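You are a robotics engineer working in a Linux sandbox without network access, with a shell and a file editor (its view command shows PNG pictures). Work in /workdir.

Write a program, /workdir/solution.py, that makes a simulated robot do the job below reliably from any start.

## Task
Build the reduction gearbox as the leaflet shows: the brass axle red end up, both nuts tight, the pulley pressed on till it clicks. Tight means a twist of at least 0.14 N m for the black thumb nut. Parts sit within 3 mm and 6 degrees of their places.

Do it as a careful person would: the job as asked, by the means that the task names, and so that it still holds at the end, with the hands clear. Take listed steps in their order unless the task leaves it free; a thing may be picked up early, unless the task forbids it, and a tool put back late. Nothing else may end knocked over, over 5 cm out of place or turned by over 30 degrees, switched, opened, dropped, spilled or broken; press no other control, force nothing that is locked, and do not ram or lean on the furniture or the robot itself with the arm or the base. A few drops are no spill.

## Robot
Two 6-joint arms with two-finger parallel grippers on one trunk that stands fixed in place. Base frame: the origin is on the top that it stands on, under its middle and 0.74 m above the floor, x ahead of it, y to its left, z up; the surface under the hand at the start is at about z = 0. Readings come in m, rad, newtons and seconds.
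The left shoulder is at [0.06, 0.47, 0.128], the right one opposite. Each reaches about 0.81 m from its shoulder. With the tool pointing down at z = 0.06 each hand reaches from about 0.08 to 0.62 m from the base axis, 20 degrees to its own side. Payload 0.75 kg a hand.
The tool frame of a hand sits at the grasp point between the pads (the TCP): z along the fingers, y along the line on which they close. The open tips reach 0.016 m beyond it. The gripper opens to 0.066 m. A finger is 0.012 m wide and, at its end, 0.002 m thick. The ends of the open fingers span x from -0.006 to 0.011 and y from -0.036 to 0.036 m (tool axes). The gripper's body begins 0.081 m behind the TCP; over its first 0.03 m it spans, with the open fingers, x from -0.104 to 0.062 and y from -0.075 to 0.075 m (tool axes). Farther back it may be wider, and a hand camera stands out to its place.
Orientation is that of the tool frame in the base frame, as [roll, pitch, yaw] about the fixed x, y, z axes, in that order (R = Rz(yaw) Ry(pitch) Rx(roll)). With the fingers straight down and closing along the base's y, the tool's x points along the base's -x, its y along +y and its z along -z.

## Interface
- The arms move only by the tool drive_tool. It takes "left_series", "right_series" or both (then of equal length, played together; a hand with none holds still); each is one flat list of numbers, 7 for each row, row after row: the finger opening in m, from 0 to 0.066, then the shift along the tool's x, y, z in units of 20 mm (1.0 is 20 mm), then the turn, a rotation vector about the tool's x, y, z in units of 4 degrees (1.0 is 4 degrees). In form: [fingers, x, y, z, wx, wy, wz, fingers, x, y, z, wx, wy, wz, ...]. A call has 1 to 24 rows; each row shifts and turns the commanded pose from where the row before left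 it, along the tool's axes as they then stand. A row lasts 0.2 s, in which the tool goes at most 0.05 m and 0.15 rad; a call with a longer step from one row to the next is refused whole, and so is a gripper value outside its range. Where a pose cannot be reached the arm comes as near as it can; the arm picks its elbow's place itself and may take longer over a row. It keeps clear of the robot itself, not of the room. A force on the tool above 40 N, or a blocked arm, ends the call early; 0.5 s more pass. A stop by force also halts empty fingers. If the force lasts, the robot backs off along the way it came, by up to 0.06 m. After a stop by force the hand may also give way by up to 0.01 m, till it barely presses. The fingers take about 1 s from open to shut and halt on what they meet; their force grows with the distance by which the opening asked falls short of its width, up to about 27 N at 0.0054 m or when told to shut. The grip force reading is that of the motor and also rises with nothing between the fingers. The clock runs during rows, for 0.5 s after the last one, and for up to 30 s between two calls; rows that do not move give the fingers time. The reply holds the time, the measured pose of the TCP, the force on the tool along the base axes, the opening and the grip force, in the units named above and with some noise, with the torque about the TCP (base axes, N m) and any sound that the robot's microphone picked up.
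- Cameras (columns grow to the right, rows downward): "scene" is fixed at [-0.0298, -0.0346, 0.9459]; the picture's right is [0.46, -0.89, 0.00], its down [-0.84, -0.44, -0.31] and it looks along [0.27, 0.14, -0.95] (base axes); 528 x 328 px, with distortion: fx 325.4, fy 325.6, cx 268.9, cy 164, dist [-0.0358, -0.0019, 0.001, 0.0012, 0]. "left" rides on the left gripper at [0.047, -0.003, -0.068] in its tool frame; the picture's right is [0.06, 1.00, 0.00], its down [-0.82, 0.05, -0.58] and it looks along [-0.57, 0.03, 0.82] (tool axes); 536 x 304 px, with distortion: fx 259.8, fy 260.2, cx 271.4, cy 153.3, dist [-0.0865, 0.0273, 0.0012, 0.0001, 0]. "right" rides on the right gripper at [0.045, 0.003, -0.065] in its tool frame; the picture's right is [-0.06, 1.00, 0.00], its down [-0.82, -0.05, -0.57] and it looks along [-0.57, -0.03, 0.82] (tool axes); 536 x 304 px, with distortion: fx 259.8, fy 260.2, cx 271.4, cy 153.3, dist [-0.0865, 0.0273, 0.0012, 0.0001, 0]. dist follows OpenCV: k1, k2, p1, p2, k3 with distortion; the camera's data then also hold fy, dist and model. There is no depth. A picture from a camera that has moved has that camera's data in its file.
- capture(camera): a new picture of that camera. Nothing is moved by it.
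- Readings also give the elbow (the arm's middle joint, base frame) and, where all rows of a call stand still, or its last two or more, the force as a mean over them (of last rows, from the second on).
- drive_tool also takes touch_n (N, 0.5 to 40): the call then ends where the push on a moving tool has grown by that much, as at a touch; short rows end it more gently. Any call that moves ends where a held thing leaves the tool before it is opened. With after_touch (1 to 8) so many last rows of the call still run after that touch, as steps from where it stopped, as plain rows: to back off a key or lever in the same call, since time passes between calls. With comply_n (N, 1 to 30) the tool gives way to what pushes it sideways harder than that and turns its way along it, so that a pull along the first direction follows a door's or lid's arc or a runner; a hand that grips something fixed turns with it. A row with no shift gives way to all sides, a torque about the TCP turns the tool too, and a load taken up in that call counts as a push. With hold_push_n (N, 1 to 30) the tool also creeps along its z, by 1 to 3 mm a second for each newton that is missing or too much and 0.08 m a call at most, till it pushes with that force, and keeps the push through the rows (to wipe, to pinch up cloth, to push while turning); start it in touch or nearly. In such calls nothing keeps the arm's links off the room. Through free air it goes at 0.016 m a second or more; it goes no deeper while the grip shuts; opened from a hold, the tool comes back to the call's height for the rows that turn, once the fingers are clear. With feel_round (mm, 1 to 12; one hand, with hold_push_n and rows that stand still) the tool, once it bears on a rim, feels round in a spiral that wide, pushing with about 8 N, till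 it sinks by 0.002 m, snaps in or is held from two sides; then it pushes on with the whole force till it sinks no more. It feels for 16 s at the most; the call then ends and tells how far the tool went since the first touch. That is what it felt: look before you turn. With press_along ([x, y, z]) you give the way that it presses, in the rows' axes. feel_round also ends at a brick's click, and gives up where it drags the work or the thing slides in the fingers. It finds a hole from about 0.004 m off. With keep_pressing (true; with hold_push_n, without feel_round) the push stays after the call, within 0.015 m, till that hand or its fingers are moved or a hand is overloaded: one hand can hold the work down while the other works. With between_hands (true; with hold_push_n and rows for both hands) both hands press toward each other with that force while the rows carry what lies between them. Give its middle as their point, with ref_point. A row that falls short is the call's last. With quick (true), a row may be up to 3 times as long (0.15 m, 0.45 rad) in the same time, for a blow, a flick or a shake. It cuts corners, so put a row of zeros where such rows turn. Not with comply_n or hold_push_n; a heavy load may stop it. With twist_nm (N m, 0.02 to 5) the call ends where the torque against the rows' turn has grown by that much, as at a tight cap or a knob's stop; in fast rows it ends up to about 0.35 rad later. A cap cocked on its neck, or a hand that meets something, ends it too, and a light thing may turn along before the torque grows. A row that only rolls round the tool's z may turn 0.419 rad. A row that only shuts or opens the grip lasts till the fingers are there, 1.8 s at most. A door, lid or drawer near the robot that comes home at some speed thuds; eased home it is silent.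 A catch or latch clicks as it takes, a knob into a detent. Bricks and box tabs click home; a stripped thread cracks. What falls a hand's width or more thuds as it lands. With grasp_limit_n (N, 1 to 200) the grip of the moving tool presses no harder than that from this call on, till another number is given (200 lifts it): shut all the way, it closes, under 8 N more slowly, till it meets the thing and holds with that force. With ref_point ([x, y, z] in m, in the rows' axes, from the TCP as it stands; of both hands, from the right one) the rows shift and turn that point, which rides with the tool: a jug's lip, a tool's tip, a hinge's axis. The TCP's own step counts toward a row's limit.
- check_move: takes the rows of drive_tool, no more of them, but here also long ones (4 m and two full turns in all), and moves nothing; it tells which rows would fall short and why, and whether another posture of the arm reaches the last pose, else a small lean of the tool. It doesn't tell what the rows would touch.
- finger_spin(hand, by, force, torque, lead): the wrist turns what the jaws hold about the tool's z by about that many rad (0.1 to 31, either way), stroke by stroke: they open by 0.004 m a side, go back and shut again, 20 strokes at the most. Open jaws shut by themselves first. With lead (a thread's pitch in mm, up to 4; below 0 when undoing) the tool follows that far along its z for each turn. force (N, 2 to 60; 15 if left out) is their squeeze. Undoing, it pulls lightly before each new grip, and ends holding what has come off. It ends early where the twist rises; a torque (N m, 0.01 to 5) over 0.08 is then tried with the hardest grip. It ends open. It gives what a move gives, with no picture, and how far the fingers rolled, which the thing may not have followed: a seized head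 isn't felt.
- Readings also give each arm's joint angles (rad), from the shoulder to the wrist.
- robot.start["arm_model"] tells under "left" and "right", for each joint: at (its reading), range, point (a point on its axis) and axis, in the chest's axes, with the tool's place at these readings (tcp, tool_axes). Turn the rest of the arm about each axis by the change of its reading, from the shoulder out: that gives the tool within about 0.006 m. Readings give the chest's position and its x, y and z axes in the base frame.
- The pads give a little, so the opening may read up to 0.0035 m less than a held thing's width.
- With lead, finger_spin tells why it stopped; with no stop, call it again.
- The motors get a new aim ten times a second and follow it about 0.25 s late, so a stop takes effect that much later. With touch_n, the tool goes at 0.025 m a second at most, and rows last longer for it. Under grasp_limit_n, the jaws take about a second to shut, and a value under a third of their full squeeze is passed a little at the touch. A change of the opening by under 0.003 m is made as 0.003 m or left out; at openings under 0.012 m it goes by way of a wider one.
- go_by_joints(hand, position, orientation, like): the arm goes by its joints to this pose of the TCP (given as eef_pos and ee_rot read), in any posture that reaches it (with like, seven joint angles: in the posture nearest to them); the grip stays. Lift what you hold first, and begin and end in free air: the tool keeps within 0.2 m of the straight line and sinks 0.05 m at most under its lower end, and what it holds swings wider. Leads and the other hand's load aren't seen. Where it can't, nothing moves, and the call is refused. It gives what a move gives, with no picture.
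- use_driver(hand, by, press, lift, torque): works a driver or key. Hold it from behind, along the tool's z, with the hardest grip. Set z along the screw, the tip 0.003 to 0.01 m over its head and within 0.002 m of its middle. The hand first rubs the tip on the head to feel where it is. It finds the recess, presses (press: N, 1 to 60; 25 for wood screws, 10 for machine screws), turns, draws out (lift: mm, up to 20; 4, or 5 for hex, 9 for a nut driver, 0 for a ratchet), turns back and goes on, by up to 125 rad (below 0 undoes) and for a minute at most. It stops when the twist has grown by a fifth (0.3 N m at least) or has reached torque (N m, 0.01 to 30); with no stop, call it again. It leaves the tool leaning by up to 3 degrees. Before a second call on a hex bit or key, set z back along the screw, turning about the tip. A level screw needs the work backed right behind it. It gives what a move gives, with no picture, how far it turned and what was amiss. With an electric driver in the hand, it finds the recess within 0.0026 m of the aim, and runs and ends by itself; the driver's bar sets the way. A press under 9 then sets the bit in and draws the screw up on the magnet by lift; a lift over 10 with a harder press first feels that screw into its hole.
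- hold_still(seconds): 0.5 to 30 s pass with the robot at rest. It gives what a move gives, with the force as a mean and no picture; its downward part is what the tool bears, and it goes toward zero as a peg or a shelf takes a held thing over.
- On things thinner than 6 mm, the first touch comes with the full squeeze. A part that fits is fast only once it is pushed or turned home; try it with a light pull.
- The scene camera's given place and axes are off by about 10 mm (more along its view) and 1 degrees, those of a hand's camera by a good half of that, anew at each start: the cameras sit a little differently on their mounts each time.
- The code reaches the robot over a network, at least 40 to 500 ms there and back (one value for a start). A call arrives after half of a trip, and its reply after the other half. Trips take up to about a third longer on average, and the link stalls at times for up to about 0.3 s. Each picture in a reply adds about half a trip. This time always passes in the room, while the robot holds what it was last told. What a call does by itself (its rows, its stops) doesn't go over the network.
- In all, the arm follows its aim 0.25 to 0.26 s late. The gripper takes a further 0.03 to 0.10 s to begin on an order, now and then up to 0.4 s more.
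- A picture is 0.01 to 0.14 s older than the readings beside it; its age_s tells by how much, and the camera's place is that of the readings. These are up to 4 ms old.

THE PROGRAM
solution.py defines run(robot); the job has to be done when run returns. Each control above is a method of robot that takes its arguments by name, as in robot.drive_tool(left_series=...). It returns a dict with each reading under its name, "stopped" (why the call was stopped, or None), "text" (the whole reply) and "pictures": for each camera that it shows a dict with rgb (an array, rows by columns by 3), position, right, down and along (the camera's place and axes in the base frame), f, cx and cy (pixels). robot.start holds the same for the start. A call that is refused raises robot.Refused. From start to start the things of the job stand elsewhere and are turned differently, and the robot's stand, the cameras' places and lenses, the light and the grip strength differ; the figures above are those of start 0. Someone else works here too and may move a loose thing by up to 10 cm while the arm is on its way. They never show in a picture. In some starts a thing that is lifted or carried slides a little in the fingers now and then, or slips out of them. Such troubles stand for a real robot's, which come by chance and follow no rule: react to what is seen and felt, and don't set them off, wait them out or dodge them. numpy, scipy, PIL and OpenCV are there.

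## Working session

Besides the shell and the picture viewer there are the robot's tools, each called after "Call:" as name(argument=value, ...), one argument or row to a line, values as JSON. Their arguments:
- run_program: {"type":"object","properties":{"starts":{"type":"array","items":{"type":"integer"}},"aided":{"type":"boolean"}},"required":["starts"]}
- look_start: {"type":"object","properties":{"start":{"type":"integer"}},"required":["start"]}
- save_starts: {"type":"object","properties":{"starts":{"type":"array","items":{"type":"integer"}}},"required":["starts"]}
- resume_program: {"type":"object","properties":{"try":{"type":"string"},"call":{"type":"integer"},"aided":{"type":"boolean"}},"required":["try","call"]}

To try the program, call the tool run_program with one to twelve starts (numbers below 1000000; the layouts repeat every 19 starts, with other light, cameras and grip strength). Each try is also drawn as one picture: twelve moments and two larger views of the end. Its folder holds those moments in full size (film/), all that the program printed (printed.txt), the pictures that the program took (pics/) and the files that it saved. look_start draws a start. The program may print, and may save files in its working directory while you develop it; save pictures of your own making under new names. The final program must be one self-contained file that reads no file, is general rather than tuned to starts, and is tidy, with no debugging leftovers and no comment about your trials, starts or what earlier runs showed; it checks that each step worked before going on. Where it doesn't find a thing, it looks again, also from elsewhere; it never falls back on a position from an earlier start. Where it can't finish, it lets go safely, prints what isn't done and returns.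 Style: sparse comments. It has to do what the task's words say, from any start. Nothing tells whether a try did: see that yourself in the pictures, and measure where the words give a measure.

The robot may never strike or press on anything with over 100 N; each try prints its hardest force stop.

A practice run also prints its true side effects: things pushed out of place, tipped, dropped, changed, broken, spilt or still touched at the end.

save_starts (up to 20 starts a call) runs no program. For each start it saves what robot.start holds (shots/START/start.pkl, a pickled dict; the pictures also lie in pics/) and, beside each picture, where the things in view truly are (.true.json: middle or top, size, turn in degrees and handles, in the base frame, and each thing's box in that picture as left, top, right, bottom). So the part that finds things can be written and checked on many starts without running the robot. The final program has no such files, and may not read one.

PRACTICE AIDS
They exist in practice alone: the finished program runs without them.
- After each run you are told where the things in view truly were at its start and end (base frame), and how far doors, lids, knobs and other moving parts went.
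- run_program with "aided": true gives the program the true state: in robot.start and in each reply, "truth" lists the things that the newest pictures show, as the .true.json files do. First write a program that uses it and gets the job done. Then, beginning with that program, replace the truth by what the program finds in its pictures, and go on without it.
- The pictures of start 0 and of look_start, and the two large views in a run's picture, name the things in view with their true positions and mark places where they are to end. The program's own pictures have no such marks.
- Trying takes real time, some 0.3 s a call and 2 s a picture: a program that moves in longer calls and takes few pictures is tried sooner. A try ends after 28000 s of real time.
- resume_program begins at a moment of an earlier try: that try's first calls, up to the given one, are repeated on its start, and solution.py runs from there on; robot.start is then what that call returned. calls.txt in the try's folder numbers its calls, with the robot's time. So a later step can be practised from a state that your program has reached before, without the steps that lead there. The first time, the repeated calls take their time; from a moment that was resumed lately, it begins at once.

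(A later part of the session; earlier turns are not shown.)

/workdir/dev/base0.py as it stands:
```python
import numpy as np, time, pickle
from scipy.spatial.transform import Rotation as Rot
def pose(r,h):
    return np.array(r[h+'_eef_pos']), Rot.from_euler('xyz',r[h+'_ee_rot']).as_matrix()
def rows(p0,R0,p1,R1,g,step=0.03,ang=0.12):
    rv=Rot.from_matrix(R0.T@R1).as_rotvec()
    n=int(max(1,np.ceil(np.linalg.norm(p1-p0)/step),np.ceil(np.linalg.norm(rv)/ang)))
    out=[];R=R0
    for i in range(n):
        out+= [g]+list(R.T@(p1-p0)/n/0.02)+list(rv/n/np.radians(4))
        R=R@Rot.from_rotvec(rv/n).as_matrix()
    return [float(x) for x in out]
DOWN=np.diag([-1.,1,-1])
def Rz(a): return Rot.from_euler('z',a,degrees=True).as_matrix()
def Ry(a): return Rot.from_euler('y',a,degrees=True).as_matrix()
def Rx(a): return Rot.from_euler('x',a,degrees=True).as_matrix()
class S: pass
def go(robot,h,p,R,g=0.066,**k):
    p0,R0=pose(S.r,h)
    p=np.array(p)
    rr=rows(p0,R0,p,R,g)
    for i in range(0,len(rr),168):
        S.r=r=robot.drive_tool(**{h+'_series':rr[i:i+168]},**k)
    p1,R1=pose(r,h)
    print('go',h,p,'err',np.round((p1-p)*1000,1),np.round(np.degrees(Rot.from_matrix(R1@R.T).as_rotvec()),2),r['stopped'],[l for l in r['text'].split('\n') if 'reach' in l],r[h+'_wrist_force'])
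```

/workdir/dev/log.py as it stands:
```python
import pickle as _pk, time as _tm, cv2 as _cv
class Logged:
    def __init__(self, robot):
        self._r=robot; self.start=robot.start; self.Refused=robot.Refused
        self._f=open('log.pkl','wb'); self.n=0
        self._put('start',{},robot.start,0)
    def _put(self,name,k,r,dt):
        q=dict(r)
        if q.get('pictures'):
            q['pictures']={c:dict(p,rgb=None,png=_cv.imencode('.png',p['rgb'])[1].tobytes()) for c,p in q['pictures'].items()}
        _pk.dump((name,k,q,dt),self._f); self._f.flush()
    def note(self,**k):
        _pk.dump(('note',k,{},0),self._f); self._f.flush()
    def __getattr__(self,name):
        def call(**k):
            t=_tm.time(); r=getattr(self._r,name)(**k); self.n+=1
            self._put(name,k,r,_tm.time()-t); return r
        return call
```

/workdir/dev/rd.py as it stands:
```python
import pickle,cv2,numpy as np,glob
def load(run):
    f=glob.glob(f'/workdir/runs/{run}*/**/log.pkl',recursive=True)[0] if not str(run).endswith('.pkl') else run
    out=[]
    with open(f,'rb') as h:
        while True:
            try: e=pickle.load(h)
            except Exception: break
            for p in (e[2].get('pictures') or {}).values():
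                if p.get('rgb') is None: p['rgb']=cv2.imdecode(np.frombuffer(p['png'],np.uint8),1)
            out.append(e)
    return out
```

View /tmp/a.png

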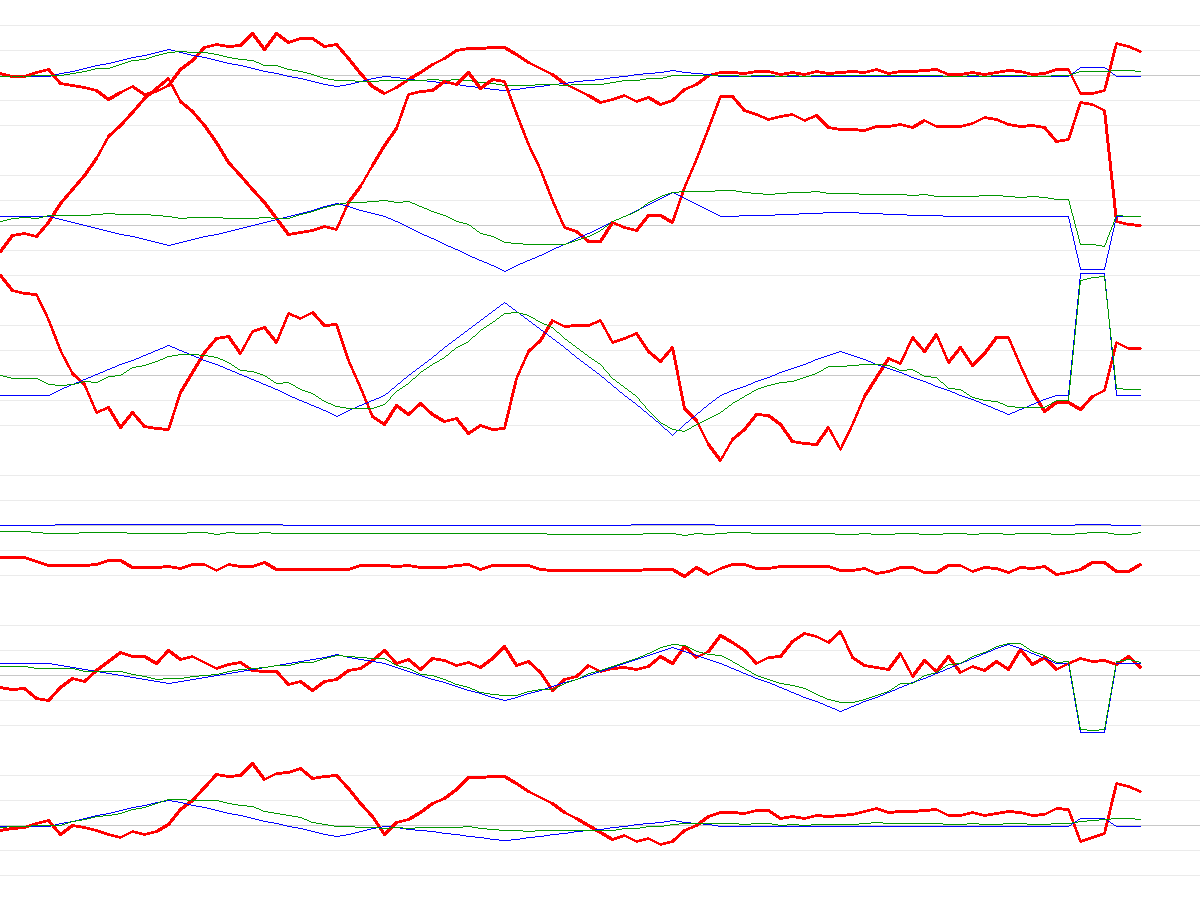

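```bash
cd /workdir; cat dev/log.py dev/base0.py > solution.py; cat >> solution.py <<'E'
def run(robot):
    robot=Logged(robot)
    S.r=robot.start
    rng=np.random.default_rng(1)
    SH={'left':np.array([.06,.47,.128]),'right':np.array([.06,-.47,.128])}
    def ok(h,p,R): return np.linalg.norm(p-R[:,2]*0.2-SH[h])<0.585
    def cap(h,tag):
        robot.note(tag=tag); robot.capture(camera=h)
    bed=np.array([0.311,-0.011,0.03])
    def bedviews(h,n):
        sg=1 if h=='left' else -1
        yaws=np.linspace(-170,20,n)*sg
        for y in yaws:
            for _ in range(5000):
                R=Rz(y)@Ry(rng.uniform(-20,25))@Rx(rng.uniform(-15,15))@DOWN
                d=rng.uniform(0.08,0.17)
                p=bed+rng.uniform(-.03,.03,3)*[1,1,0]-R@[0.005,0,d]
                if p[2]>0.115 and ok(h,p,R): break
            else: continue
            go(robot,h,p,R); cap(h,'bed')
    go(robot,'right',[0.3,-0.4,0.2],DOWN)
    bedviews('left',22)
    go(robot,'left',[0.3,0.1,0.14],DOWN)
    parts=dict(SC=(417,178),Y=(389,237),nut=(323,200),P=(247,210),W=(189,97),M=(131,37),G=(140,285))
    for k,(x,y) in parts.items():
        c=np.array([x,y,8])/1000
        go(robot,'left',c+[0,0,0.1],DOWN)
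        z=0.05 if k=='M' else 0.035
        go(robot,'left',c+[0,0,z],DOWN); cap('left',k)
        go(robot,'left',c+[-0.01,0,z],Ry(-22)@DOWN); cap('left',k)
        go(robot,'left',c+[0,0,0.1],DOWN); cap('left',k)
    go(robot,'left',[0.23,0.335,0.14],DOWN);cap('left','rack')
    go(robot,'left',[0.23,0.335,0.1],DOWN);cap('left','rack')
    go(robot,'left',[0.20,0.335,0.1],Ry(-25)@DOWN);cap('left','rack')
    go(robot,'left',[0.41,0.08,0.12],Rz(-20)@Ry(-15)@DOWN);cap('left','bridge')
    go(robot,'left',[0.41,0.08,0.12],Rz(-90)@Ry(-15)@DOWN);cap('left','bridge')
    go(robot,'left',[0.36,0.15,0.12],Rz(-60)@Ry(-25)@DOWN);cap('left','bridge')
    go(robot,'left',[0.22,0.1,0.12],DOWN)
    for g in (0.066,0.05,0.035,0.022,0.013,0.006,0.0):
        S.r=robot.drive_tool(left_series=[g,0,0,0,0,0,0]*3); cap('left','fing')
    go(robot,'left',[0.3,0.4,0.2],DOWN)
    bedviews('right',22)
    go(robot,'right',[0.224,0.004,0.12],DOWN);cap('right','LC')
    go(robot,'right',[0.2,0.004,0.05],Ry(-10)@DOWN);cap('right','LC')
    go(robot,'right',[0.2,-0.1,0.12],DOWN)
    for g in (0.066,0.05,0.035,0.022,0.013,0.006,0.0):
        S.r=robot.drive_tool(right_series=[g,0,0,0,0,0,0]*3); cap('right','fing')
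    go(robot,'right',[0.5,-0.12,0.18],Ry(-40)@DOWN);cap('right','leaf')
    go(robot,'right',[0.56,-0.09,0.24],Ry(-42)@DOWN);cap('right','leaf')
E
sed -i "s/^    print('go',h.*/    if r['stopped'] or 'reach' in r['text']: print('go',h,p,r['stopped'],[l for l in r['text'].split('\\\\n') if 'reach' in l])/" solution.py
```

```text
(no output)
```

Call:
run_program(
  starts=[1],
  aided=true,
)

```text
start 1: the program ran to its end; ended at 180 s after 192 calls; force stops 0; side effects: none; picture: runs/005_start1/film.png
truly, at the start (base frame, m): gearbox bed middle [0.311, -0.011, 0.041], turned -91.0 degrees; pinion motor middle [0.131, 0.037, 0.018], turned 87.0 degrees; short steel axle middle [0.23, 0.373, 0.031], turned -90.0 degrees; long output axle middle [0.23, 0.297, 0.037], turned -90.0 degrees; short collar middle [0.417, 0.178, 0.005], turned 9.0 degrees; long collar middle [0.224, 0.004, 0.009], turned 37.0 degrees; white nylon gear middle [0.189, 0.097, 0.008], turned 74.0 degrees; yellow nylon gear middle [0.389, 0.237, 0.008], turned 102.0 degrees; green nylon gear middle [0.14, 0.285, 0.007], turned 29.0 degrees; bridge plate middle [0.415, 0.05, 0.015], turned -90.0 degrees; black thumb nut middle [0.323, 0.2, 0.006], turned 33.0 degrees; black thumb nut middle [0.246, -0.047, 0.006], turned 142.0 degrees; output pulley middle [0.247, 0.21, 0.007], turned -18.0 degrees; tall spacer middle [0.345, -0.285, 0.014], turned -90.0 degrees; leaflet middle [0.61, 0.07, 0.133], turned -92.0 degrees; long battery cell middle [0.273, -0.315, 0.012], turned -90.0 degrees
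truly, at the end (base frame, m): gearbox bed middle [0.311, -0.011, 0.041], turned -91.0 degrees; pinion motor middle [0.131, 0.037, 0.018], turned 87.0 degrees; short steel axle middle [0.23, 0.373, 0.031], turned -90.0 degrees; long output axle middle [0.23, 0.297, 0.037], turned -90.0 degrees; short collar middle [0.417, 0.178, 0.005], turned 9.0 degrees; long collar middle [0.224, 0.004, 0.009], turned 37.0 degrees; white nylon gear middle [0.189, 0.097, 0.008], turned 74.0 degrees; yellow nylon gear middle [0.389, 0.237, 0.008], turned 102.0 degrees; green nylon gear middle [0.14, 0.285, 0.007], turned 29.0 degrees; bridge plate middle [0.418, 0.051, 0.015], turned -86.0 degrees; black thumb nut middle [0.323, 0.2, 0.006], turned 33.0 degrees; black thumb nut middle [0.246, -0.047, 0.006], turned 142.0 degrees; output pulley middle [0.247, 0.21, 0.007], turned -18.0 degrees; leaflet middle [0.61, 0.07, 0.133], turned -92.0 degrees; brass thumb nut middle [0.41, -0.284, 0.008], turned -90.0 degrees; tall spacer middle [0.345, -0.285, 0.014], turned -90.0 degrees
```

```bash
cd /workdir; cat > dev/sheet.py <<'E'
import sys; sys.path.insert(0,'/workdir/dev')
from rd import *
def pics(L):
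    tag=None;out=[]
    for i,(n,k,r,dt) in enumerate(L):
        if n=='note': tag=k.get('tag',tag)
        elif n=='capture':
            for c,p in r['pictures'].items(): out.append((i,tag,c,p,last))
        else: last=r
    return out
def sheet(ims,cols,out='/tmp/a.png',sc=1,labels=None):
    o=[]
    for j,im in enumerate(ims):
        im=np.ascontiguousarray(im[:,:,::-1])
        if sc!=1: im=cv2.resize(im,None,fx=sc,fy=sc,interpolation=cv2.INTER_CUBIC if sc>1 else cv2.INTER_AREA)
        if labels: cv2.putText(im,str(labels[j]),(3,12),0,0.45,(255,0,255),1)
        o.append(im)
    H=max(i.shape[0] for i in o);W=max(i.shape[1] for i in o)
    o=[cv2.copyMakeBorder(i,0,H-i.shape[0],0,W-i.shape[1],0) for i in o]
    while len(o)%cols:o.append(o[0]*0)
    cv2.imwrite(out,np.vstack([np.hstack(o[i:i+cols]) for i in range(0,len(o),cols)]))
E
cat > /tmp/a.py <<'E'
import sys; sys.path.insert(0,'dev')
from sheet import *
L=load('005'); P=pics(L)
print(len(P), np.mean([e[3] for e in L if e[0]=='capture']))
Q=[p for p in P if p[1] not in('bed','fing')]
Q=[p for j,p in enumerate(Q) if not(j<21 and j%3==2)]
sheet([p[3]['rgb'] for p in Q],3,labels=[p[:2] for p in Q][:])
E
python3 /tmp/a.py; python3 -c "
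import cv2; im=cv2.imread('/tmp/a.png'); cv2.imwrite('/tmp/a.png',im[:1216]); cv2.imwrite('/tmp/b.png',im[1216:])"
```

```text
89 0.5134108763062553
```

View /tmp/a.png

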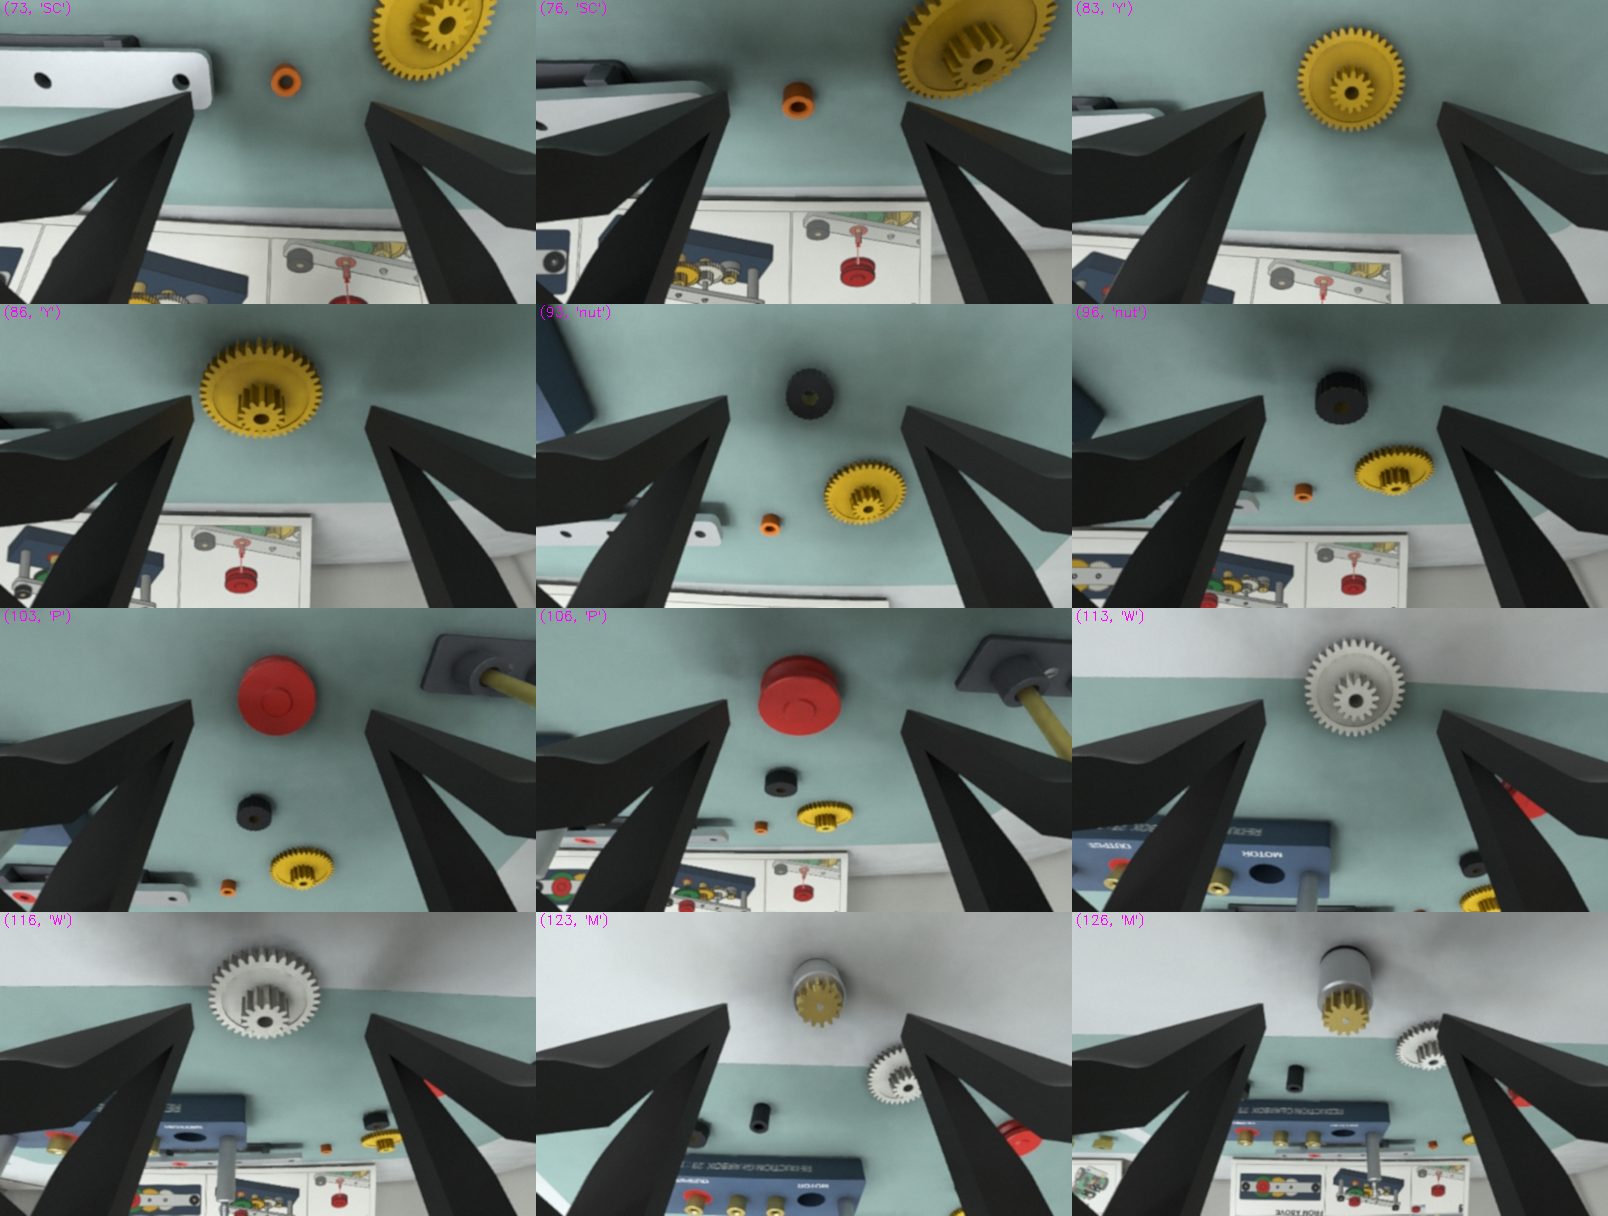

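View /tmp/b.png

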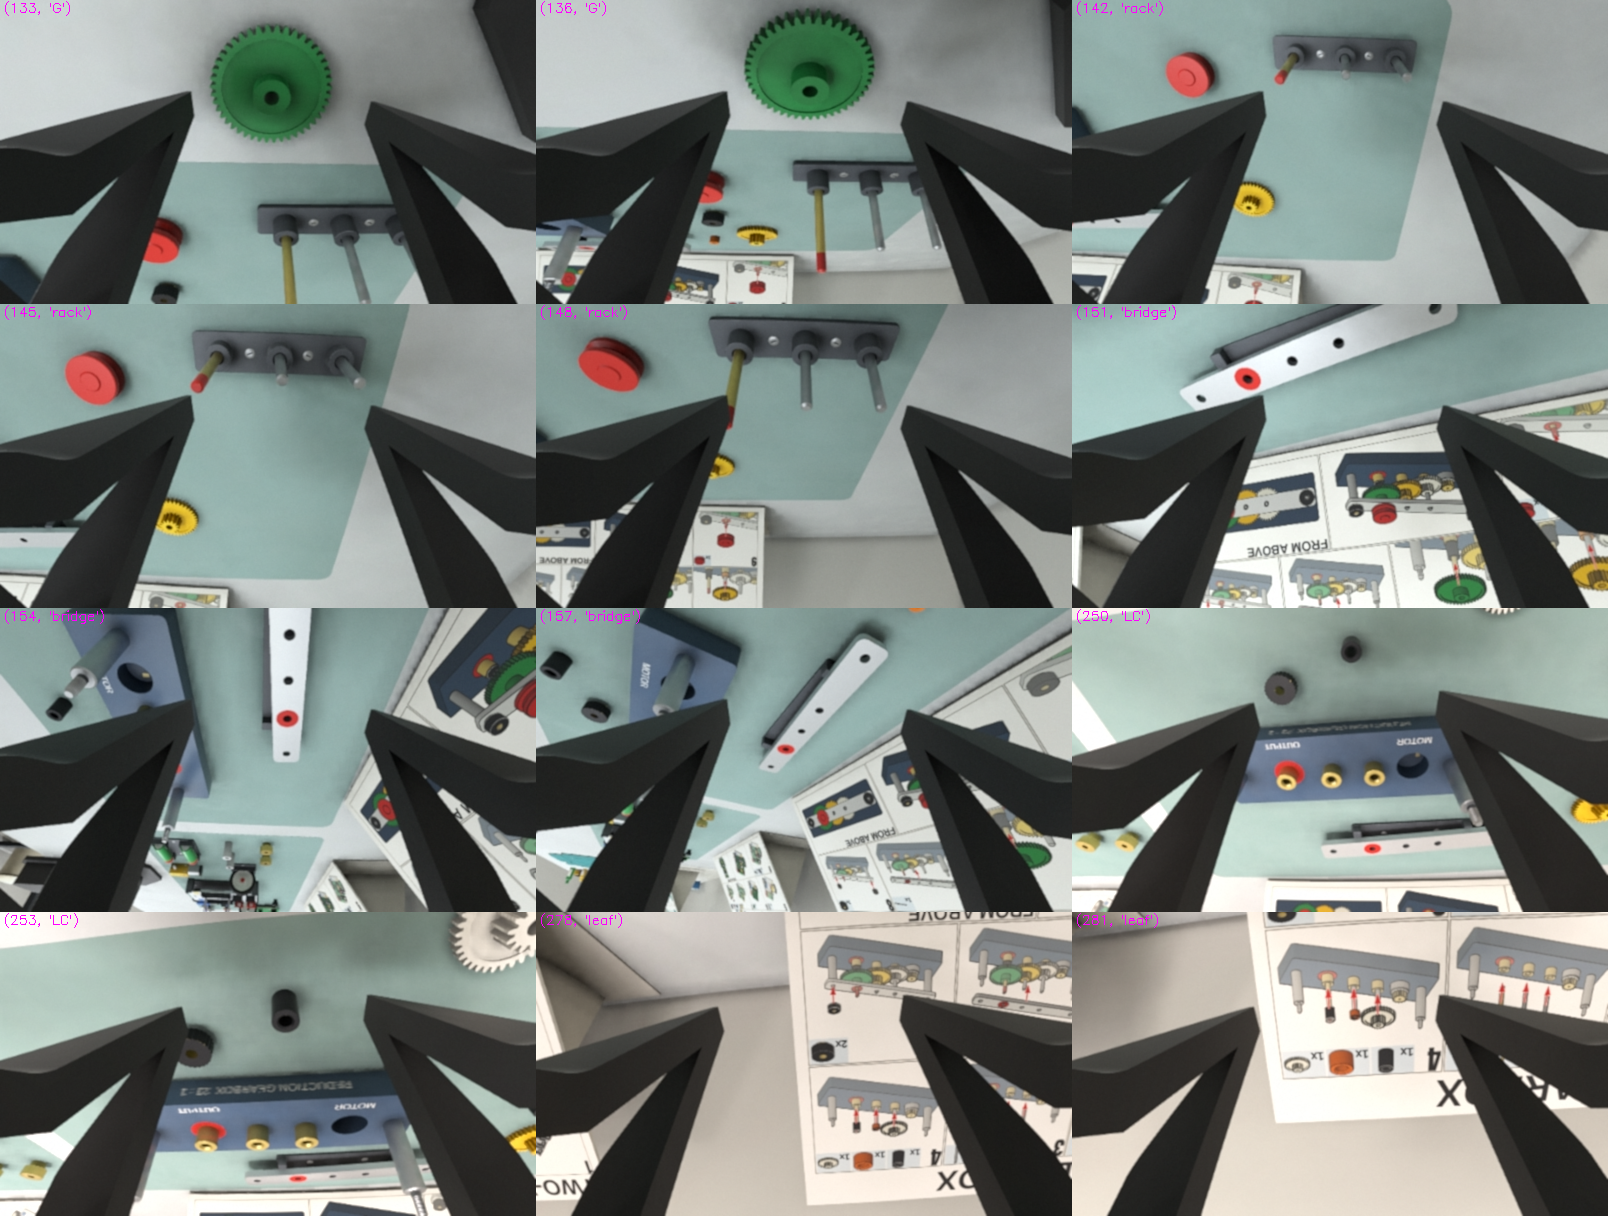

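```bash
cd /workdir; cat > /tmp/a.py <<'E'
import sys; sys.path.insert(0,'dev')
from sheet import *
L=load('005'); P=pics(L)
Q=[p for p in P if p[1]=='fing']
def br(im): return (255*(im/255.)**0.5).astype(np.uint8)
print([(p[0],p[4][p[2]+'_finger_gap']) for p in Q])
sheet([br(Q[i][3]['rgb']) for i in (7,10,11,13)],2,sc=1.5)
Q=[p for p in P if p[1]=='bed']
sheet([p[3]['rgb'] for p in Q[1::4]][:9],3,out='/tmp/b.png',labels=[p[0] for p in Q[1::4]])
E
python3 /tmp/a.py
```

```text
[(161, 0.0659), (164, 0.0499), (167, 0.0351), (170, 0.0218), (173, 0.0129), (176, 0.0059), (179, 0.0), (257, 0.0659), (260, 0.0499), (263, 0.0351), (266, 0.0218), (269, 0.0129), (272, 0.0059), (275, 0.0)]
```

View /tmp/a.png

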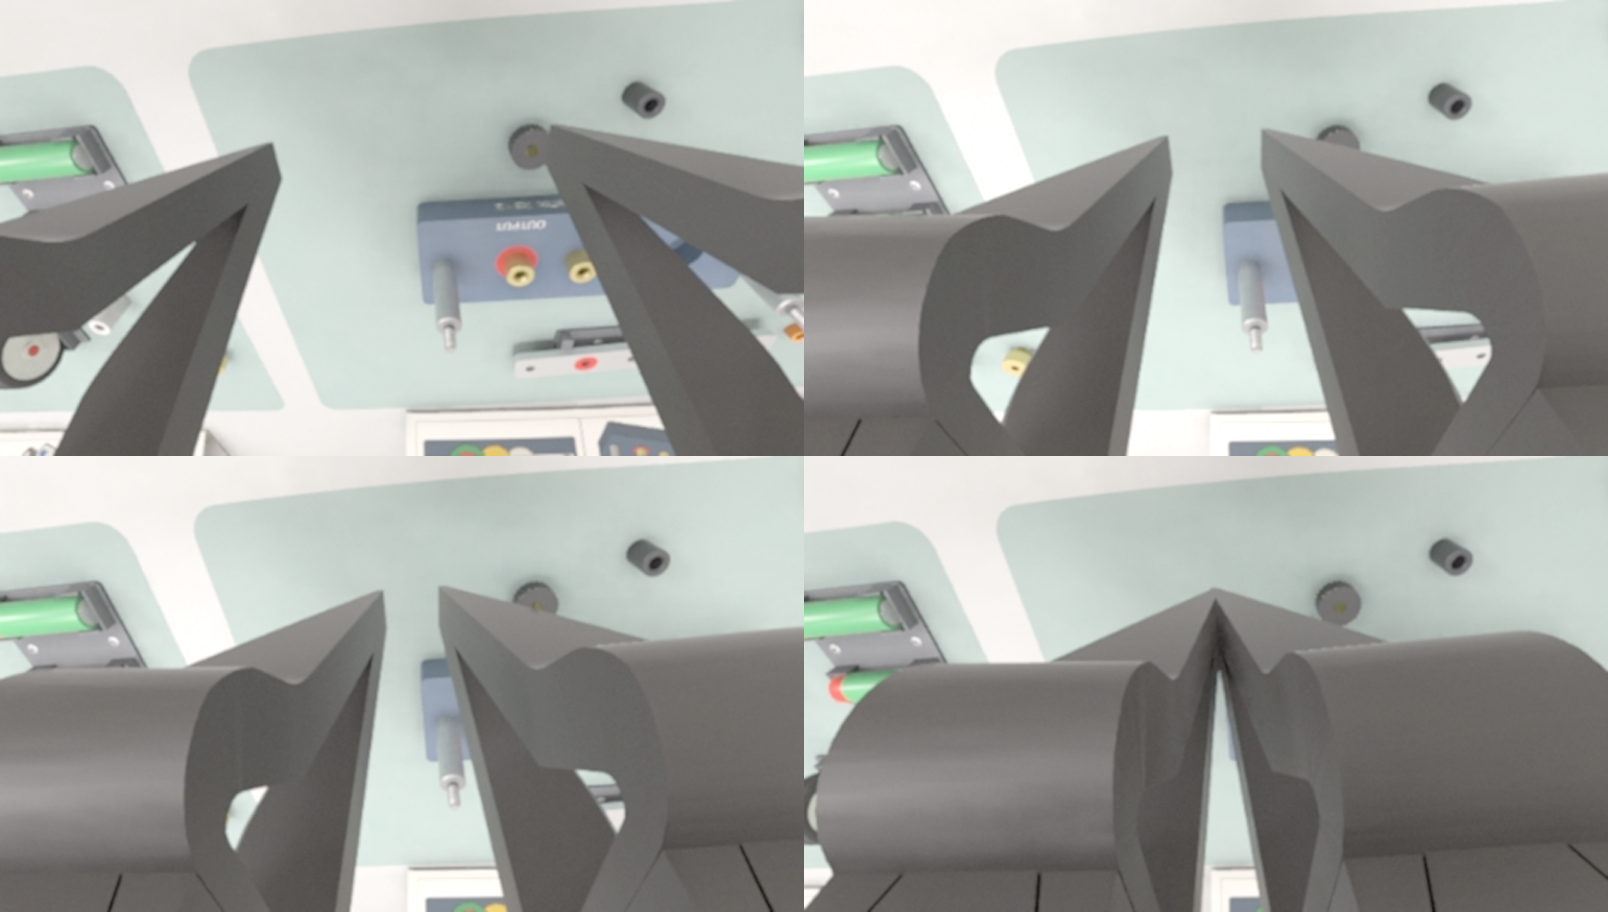

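View /tmp/b.png

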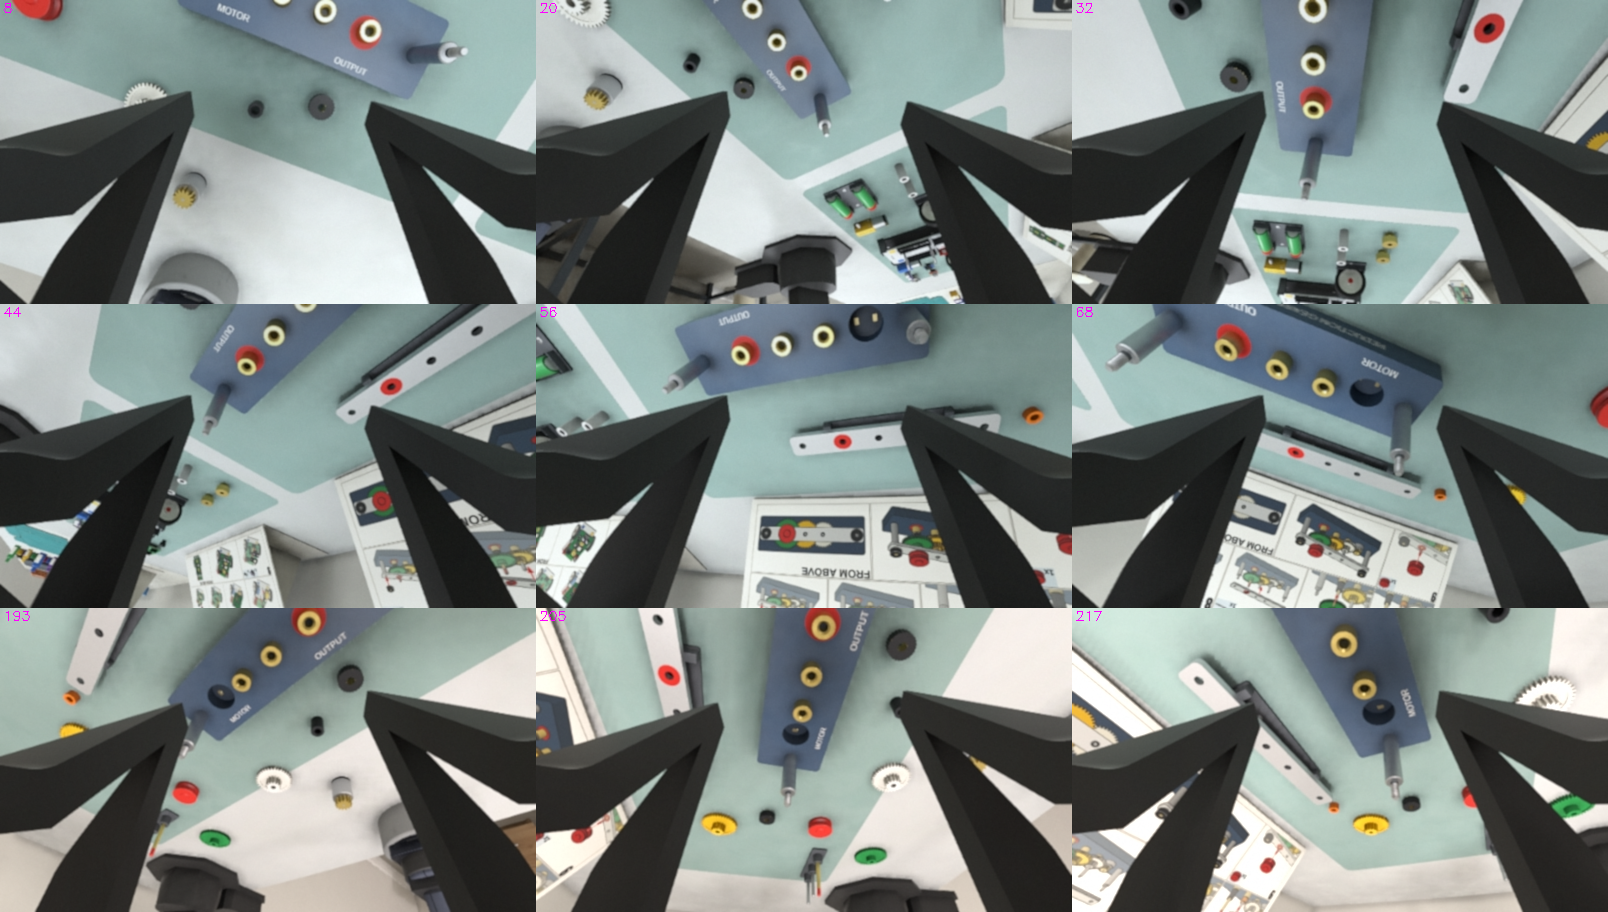

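```bash
cd /workdir; cat > dev/v0.py <<'E'
import numpy as np, cv2
from scipy.spatial.transform import Rotation as Rot
def rv(v): return cv2.Rodrigues(np.asarray(v,float))[0]
def lg(R): return Rot.from_matrix(R).as_rotvec()
def T(R=np.eye(3),p=(0,0,0)):
    M=np.eye(4);M[:3,:3]=R;M[:3,3]=p;return M
def inv(M): return T(M[:3,:3].T,-M[:3,:3].T@M[:3,3])
def ap(M,P): return np.asarray(P)@M[:3,:3].T+M[:3,3]
def tw(x): return T(rv(x[3:]),x[:3])
def Tz(x,y,yaw,z=0): return T(rv([0,0,yaw]),[x,y,z])
class View:
    def __init__(s,p):
        s.rgb=p['rgb']; s.f=np.array([p['f'],p['fy']]); s.c=np.array([p['cx'],p['cy']]); s.k=np.array(p['dist'],float)
        U,_,V=np.linalg.svd(np.array([p['right'],p['down'],p['along']]).T)
        s.pose=T(U@V,np.array(p['position'])*1000)
        s.img=cv2.GaussianBlur(np.sqrt(s.rgb.astype(np.float32)/255+0.02),(0,0),0.6)
        s.h,s.w=s.rgb.shape[:2]
    def project(s,P):
        z=np.maximum(P[...,2],1e-3);x=P[...,0]/z;y=P[...,1]/z
        r2=np.minimum(x*x+y*y,3);k=s.k;g=1+r2*(k[0]+r2*(k[1]+r2*k[4]))
        return np.stack([x*g+2*k[2]*x*y+k[3]*(r2+2*x*x),y*g+k[2]*(r2+2*y*y)+2*k[3]*x*y],-1)*s.f+s.c
    def ray(s,uv):
        uv=np.asarray(uv,float);d=np.concatenate([(uv-s.c)/s.f,np.ones(uv.shape[:-1]+(1,))],-1)
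        for _ in range(8): d[...,:2]-=(s.project(d)-uv)/s.f
        return d
    def sample(s,uv):
        return cv2.remap(s.img,uv[...,0].astype(np.float32),uv[...,1].astype(np.float32),cv2.INTER_LINEAR,borderMode=cv2.BORDER_REPLICATE)
def circle(x,y,z,r,n):
    a=(np.arange(n)+.5)*2*np.pi/n;c,s=np.cos(a),np.sin(a)
    return np.stack([x+r*c,y+r*s,z+0*a],1),np.stack([-s,c,0*a],1)
def line(a,b,n):
    a,b=np.array(a,float),np.array(b,float);t=((np.arange(n)+.5)/n)[:,None]
    return a+t*(b-a),np.tile((b-a)/np.linalg.norm(b-a),(n,1))
def flanks(x,y,r,z0,z1,eye,n):
    d=eye[:2]-[x,y];L=max(np.linalg.norm(d),r*1.01);a=np.arctan2(d[1],d[0]);b=np.arccos(r/L)
    o=[line([x+r*np.cos(a+s*b),y+r*np.sin(a+s*b),z0],[x+r*np.cos(a+s*b),y+r*np.sin(a+s*b),z1],n) for s in(-1,1)]
    return np.vstack([o[0][0],o[1][0]]),np.vstack([o[0][1],o[1][1]])
def hidden(P,eye,cyls,boxes,m=0.3):
    D=eye-P;out=np.zeros(len(P),bool);D=np.where(np.abs(D)<1e-9,1e-9,D)
    for x,y,r,z0,z1 in cyls:
        o=P[:,:2]-[x,y];a=(D[:,:2]**2).sum(1);b=(o*D[:,:2]).sum(1);q=b*b-a*((o*o).sum(1)-(r-m)**2)
        s=np.sqrt(np.maximum(q,0));ta,tb=(z0+m-P[:,2])/D[:,2],(z1-m-P[:,2])/D[:,2]
        out|=(q>0)&(np.maximum(np.maximum((-b-s)/a,np.minimum(ta,tb)),0)<np.minimum(np.minimum((-b+s)/a,np.maximum(ta,tb)),1))
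    for lo,hi in boxes:
        ta,tb=(np.array(lo)+m-P)/D,(np.array(hi)-m-P)/D
        out|=np.maximum(np.minimum(ta,tb).max(1),0)<np.minimum(np.maximum(ta,tb).min(1),1)
    return out
def find_edges(v,M,P,Tn,L):
    uv=v.project(ap(M,P));t=v.project(ap(M,P+0.1*Tn))-uv;t/=np.linalg.norm(t,axis=1)[:,None]+1e-9
    n=np.stack([-t[:,1],t[:,0]],1);s=np.arange(-L-1,L+1.01,0.5)
    g=uv[:,None]+s[None,:,None]*n[:,None]
    I=(v.sample(g)+v.sample(g+t[:,None])+v.sample(g-t[:,None]))/3
    G=np.linalg.norm(I[:,2:]-I[:,:-2],axis=2);s=s[1:-1]
    pk=(G[:,1:-1]>=G[:,2:])&(G[:,1:-1]>G[:,:-2])
    sc=np.where(pk,np.sqrt(G[:,1:-1])*np.exp(-0.5*(s[1:-1]/L)**2),0);j=sc.argmax(1)+1;i=np.arange(len(P))
    a,b,c=G[i,j-1],G[i,j],G[i,j+1]
    d=s[j]+0.25*(a-c)/np.minimum(a-2*b+c,-1e-9)
    w=np.where(sc.max(1)>0,np.clip((b-0.008)/0.03,0,1),0)
    w*=(uv[:,0]>2)&(uv[:,0]<v.w-3)&(uv[:,1]>2)&(uv[:,1]<v.h-3)&(ap(M,P)[:,2]>15)
    return uv+np.where(w>0,d,0)[:,None]*n,n,w
def draw(v,uv,col=(255,0,255),im=None,sc=3):
    if im is None: im=cv2.resize(v.rgb,None,fx=sc,fy=sc,interpolation=cv2.INTER_CUBIC)
    for u in uv:
        if abs(u).max()<2000: cv2.circle(im,(int((u[0]+.5)*sc),int((u[1]+.5)*sc)),1,col,-1)
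    return im
E
cat > dev/bed0.py <<'E'
import sys; sys.path.insert(0,'/workdir/dev')
from sheet import *; from v0 import *
np.set_printoptions(suppress=True,linewidth=200,precision=2)
G0=dict(L=98,W=32,H=22,pm=-45,pr=12.5,b1=-17.5,b2=12.5,b3=45,br=7,bh=32,hr=3.5,rr=11,p1=-84,p2=84,postr=6,posth=66,sr=3,sh=81)
def bed_edges(g,eye):
    L,W,H=g['L'],g['W'],g['H'];E=[]
    for s in(-1,1):
        E+=[line([-L+5,s*W,H],[L-5,s*W,H],40),line([s*L,-W+5,H],[s*L,W-5,H],12)]
        E+=[line([-L+5,s*W,0],[L-5,s*W,0],20),line([s*L,-W+5,0],[s*L,W-5,0],6)]
    E+=[circle(g['pm'],0,H,g['pr'],30),circle(g['b3'],0,H,g['rr'],30)]
    cy=[]
    for b in('b1','b2','b3'):
        E+=[circle(g[b],0,g['bh'],g['br'],24),circle(g[b],0,g['bh'],g['hr'],14),circle(g[b],0,H,g['br'],24),flanks(g[b],0,g['br'],H+1,g['bh']-1,eye,3)]
        cy.append((g[b],0,g['br'],H-1,g['bh']))
    for p in('p1','p2'):
        E+=[flanks(g[p],0,g['postr'],H+2,g['posth']-2,eye,12),circle(g[p],0,g['posth'],g['postr'],20),flanks(g[p],0,g['sr'],g['posth']+2,g['sh']-3,eye,5)]
        cy+=[(g[p],0,g['postr'],H-1,g['posth']),(g[p],0,g['sr'],H,g['sh'])]
    P=np.vstack([e[0] for e in E]);Tn=np.vstack([e[1] for e in E])
    return P,Tn,~hidden(P,eye,cy,[([-L,-W,-1],[L,W,H])])
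def fmask(v):
    m=np.zeros((v.h,v.w),np.uint8)
    d=(v.rgb.max(2)<75)&(np.ptp(v.rgb.astype(int),axis=2)<16)
    cv2.fillPoly(m,[np.array([[0,115],[195,75],[202,120],[135,304],[0,304]]),np.array([[536,105],[362,75],[355,120],[425,304],[536,304]])],1)
    return m
def fit(v,M,g,Ls=(14,10,7,5,3,2,2)):
    m=fmask(v)
    for L in Ls:
        P,Tn,vis=bed_edges(g,inv(M)[:3,3])
        uv=v.project(ap(M,P));ii=np.clip(uv.round().astype(int),0,[v.w-1,v.h-1]);vis&=m[ii[:,1],ii[:,0]]==0
        e,n,w=find_edges(v,M,P,Tn,L);w=w*vis
        for it in range(4):
            r=((v.project(ap(M,P))-e)*n).sum(1)
            Jm=np.stack([((v.project(ap(M@tw(d*1e-4),P))-e)*n).sum(1)-r for d in np.eye(6)],1)/1e-4
            ww=w/(1+(r/(L*0.3))**2)
            M=M@tw(-np.linalg.solve(Jm.T@(Jm*ww[:,None])+np.diag([.01]*3+[100]*3),Jm.T@(ww*r)))
    return M,e,n,w,r
if __name__=='__main__':
    L=load('005'); Q=[p for p in pics(L) if p[1]=='bed']
    B=Tz(311,-11,np.radians(-91))
    ims=[]
    for q in [Q[i] for i in (17,21,5,40)]:
        v=View(q[3]);M=inv(v.pose)@B
        P,Tn,vis=bed_edges(G0,inv(M)[:3,3]);im=draw(v,v.project(ap(M,P[vis])),(0,255,255),sc=1.5)
        ims.append(im)
    sheet(ims,2)
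E
python3 dev/bed0.py
```

```text
(no output)
```

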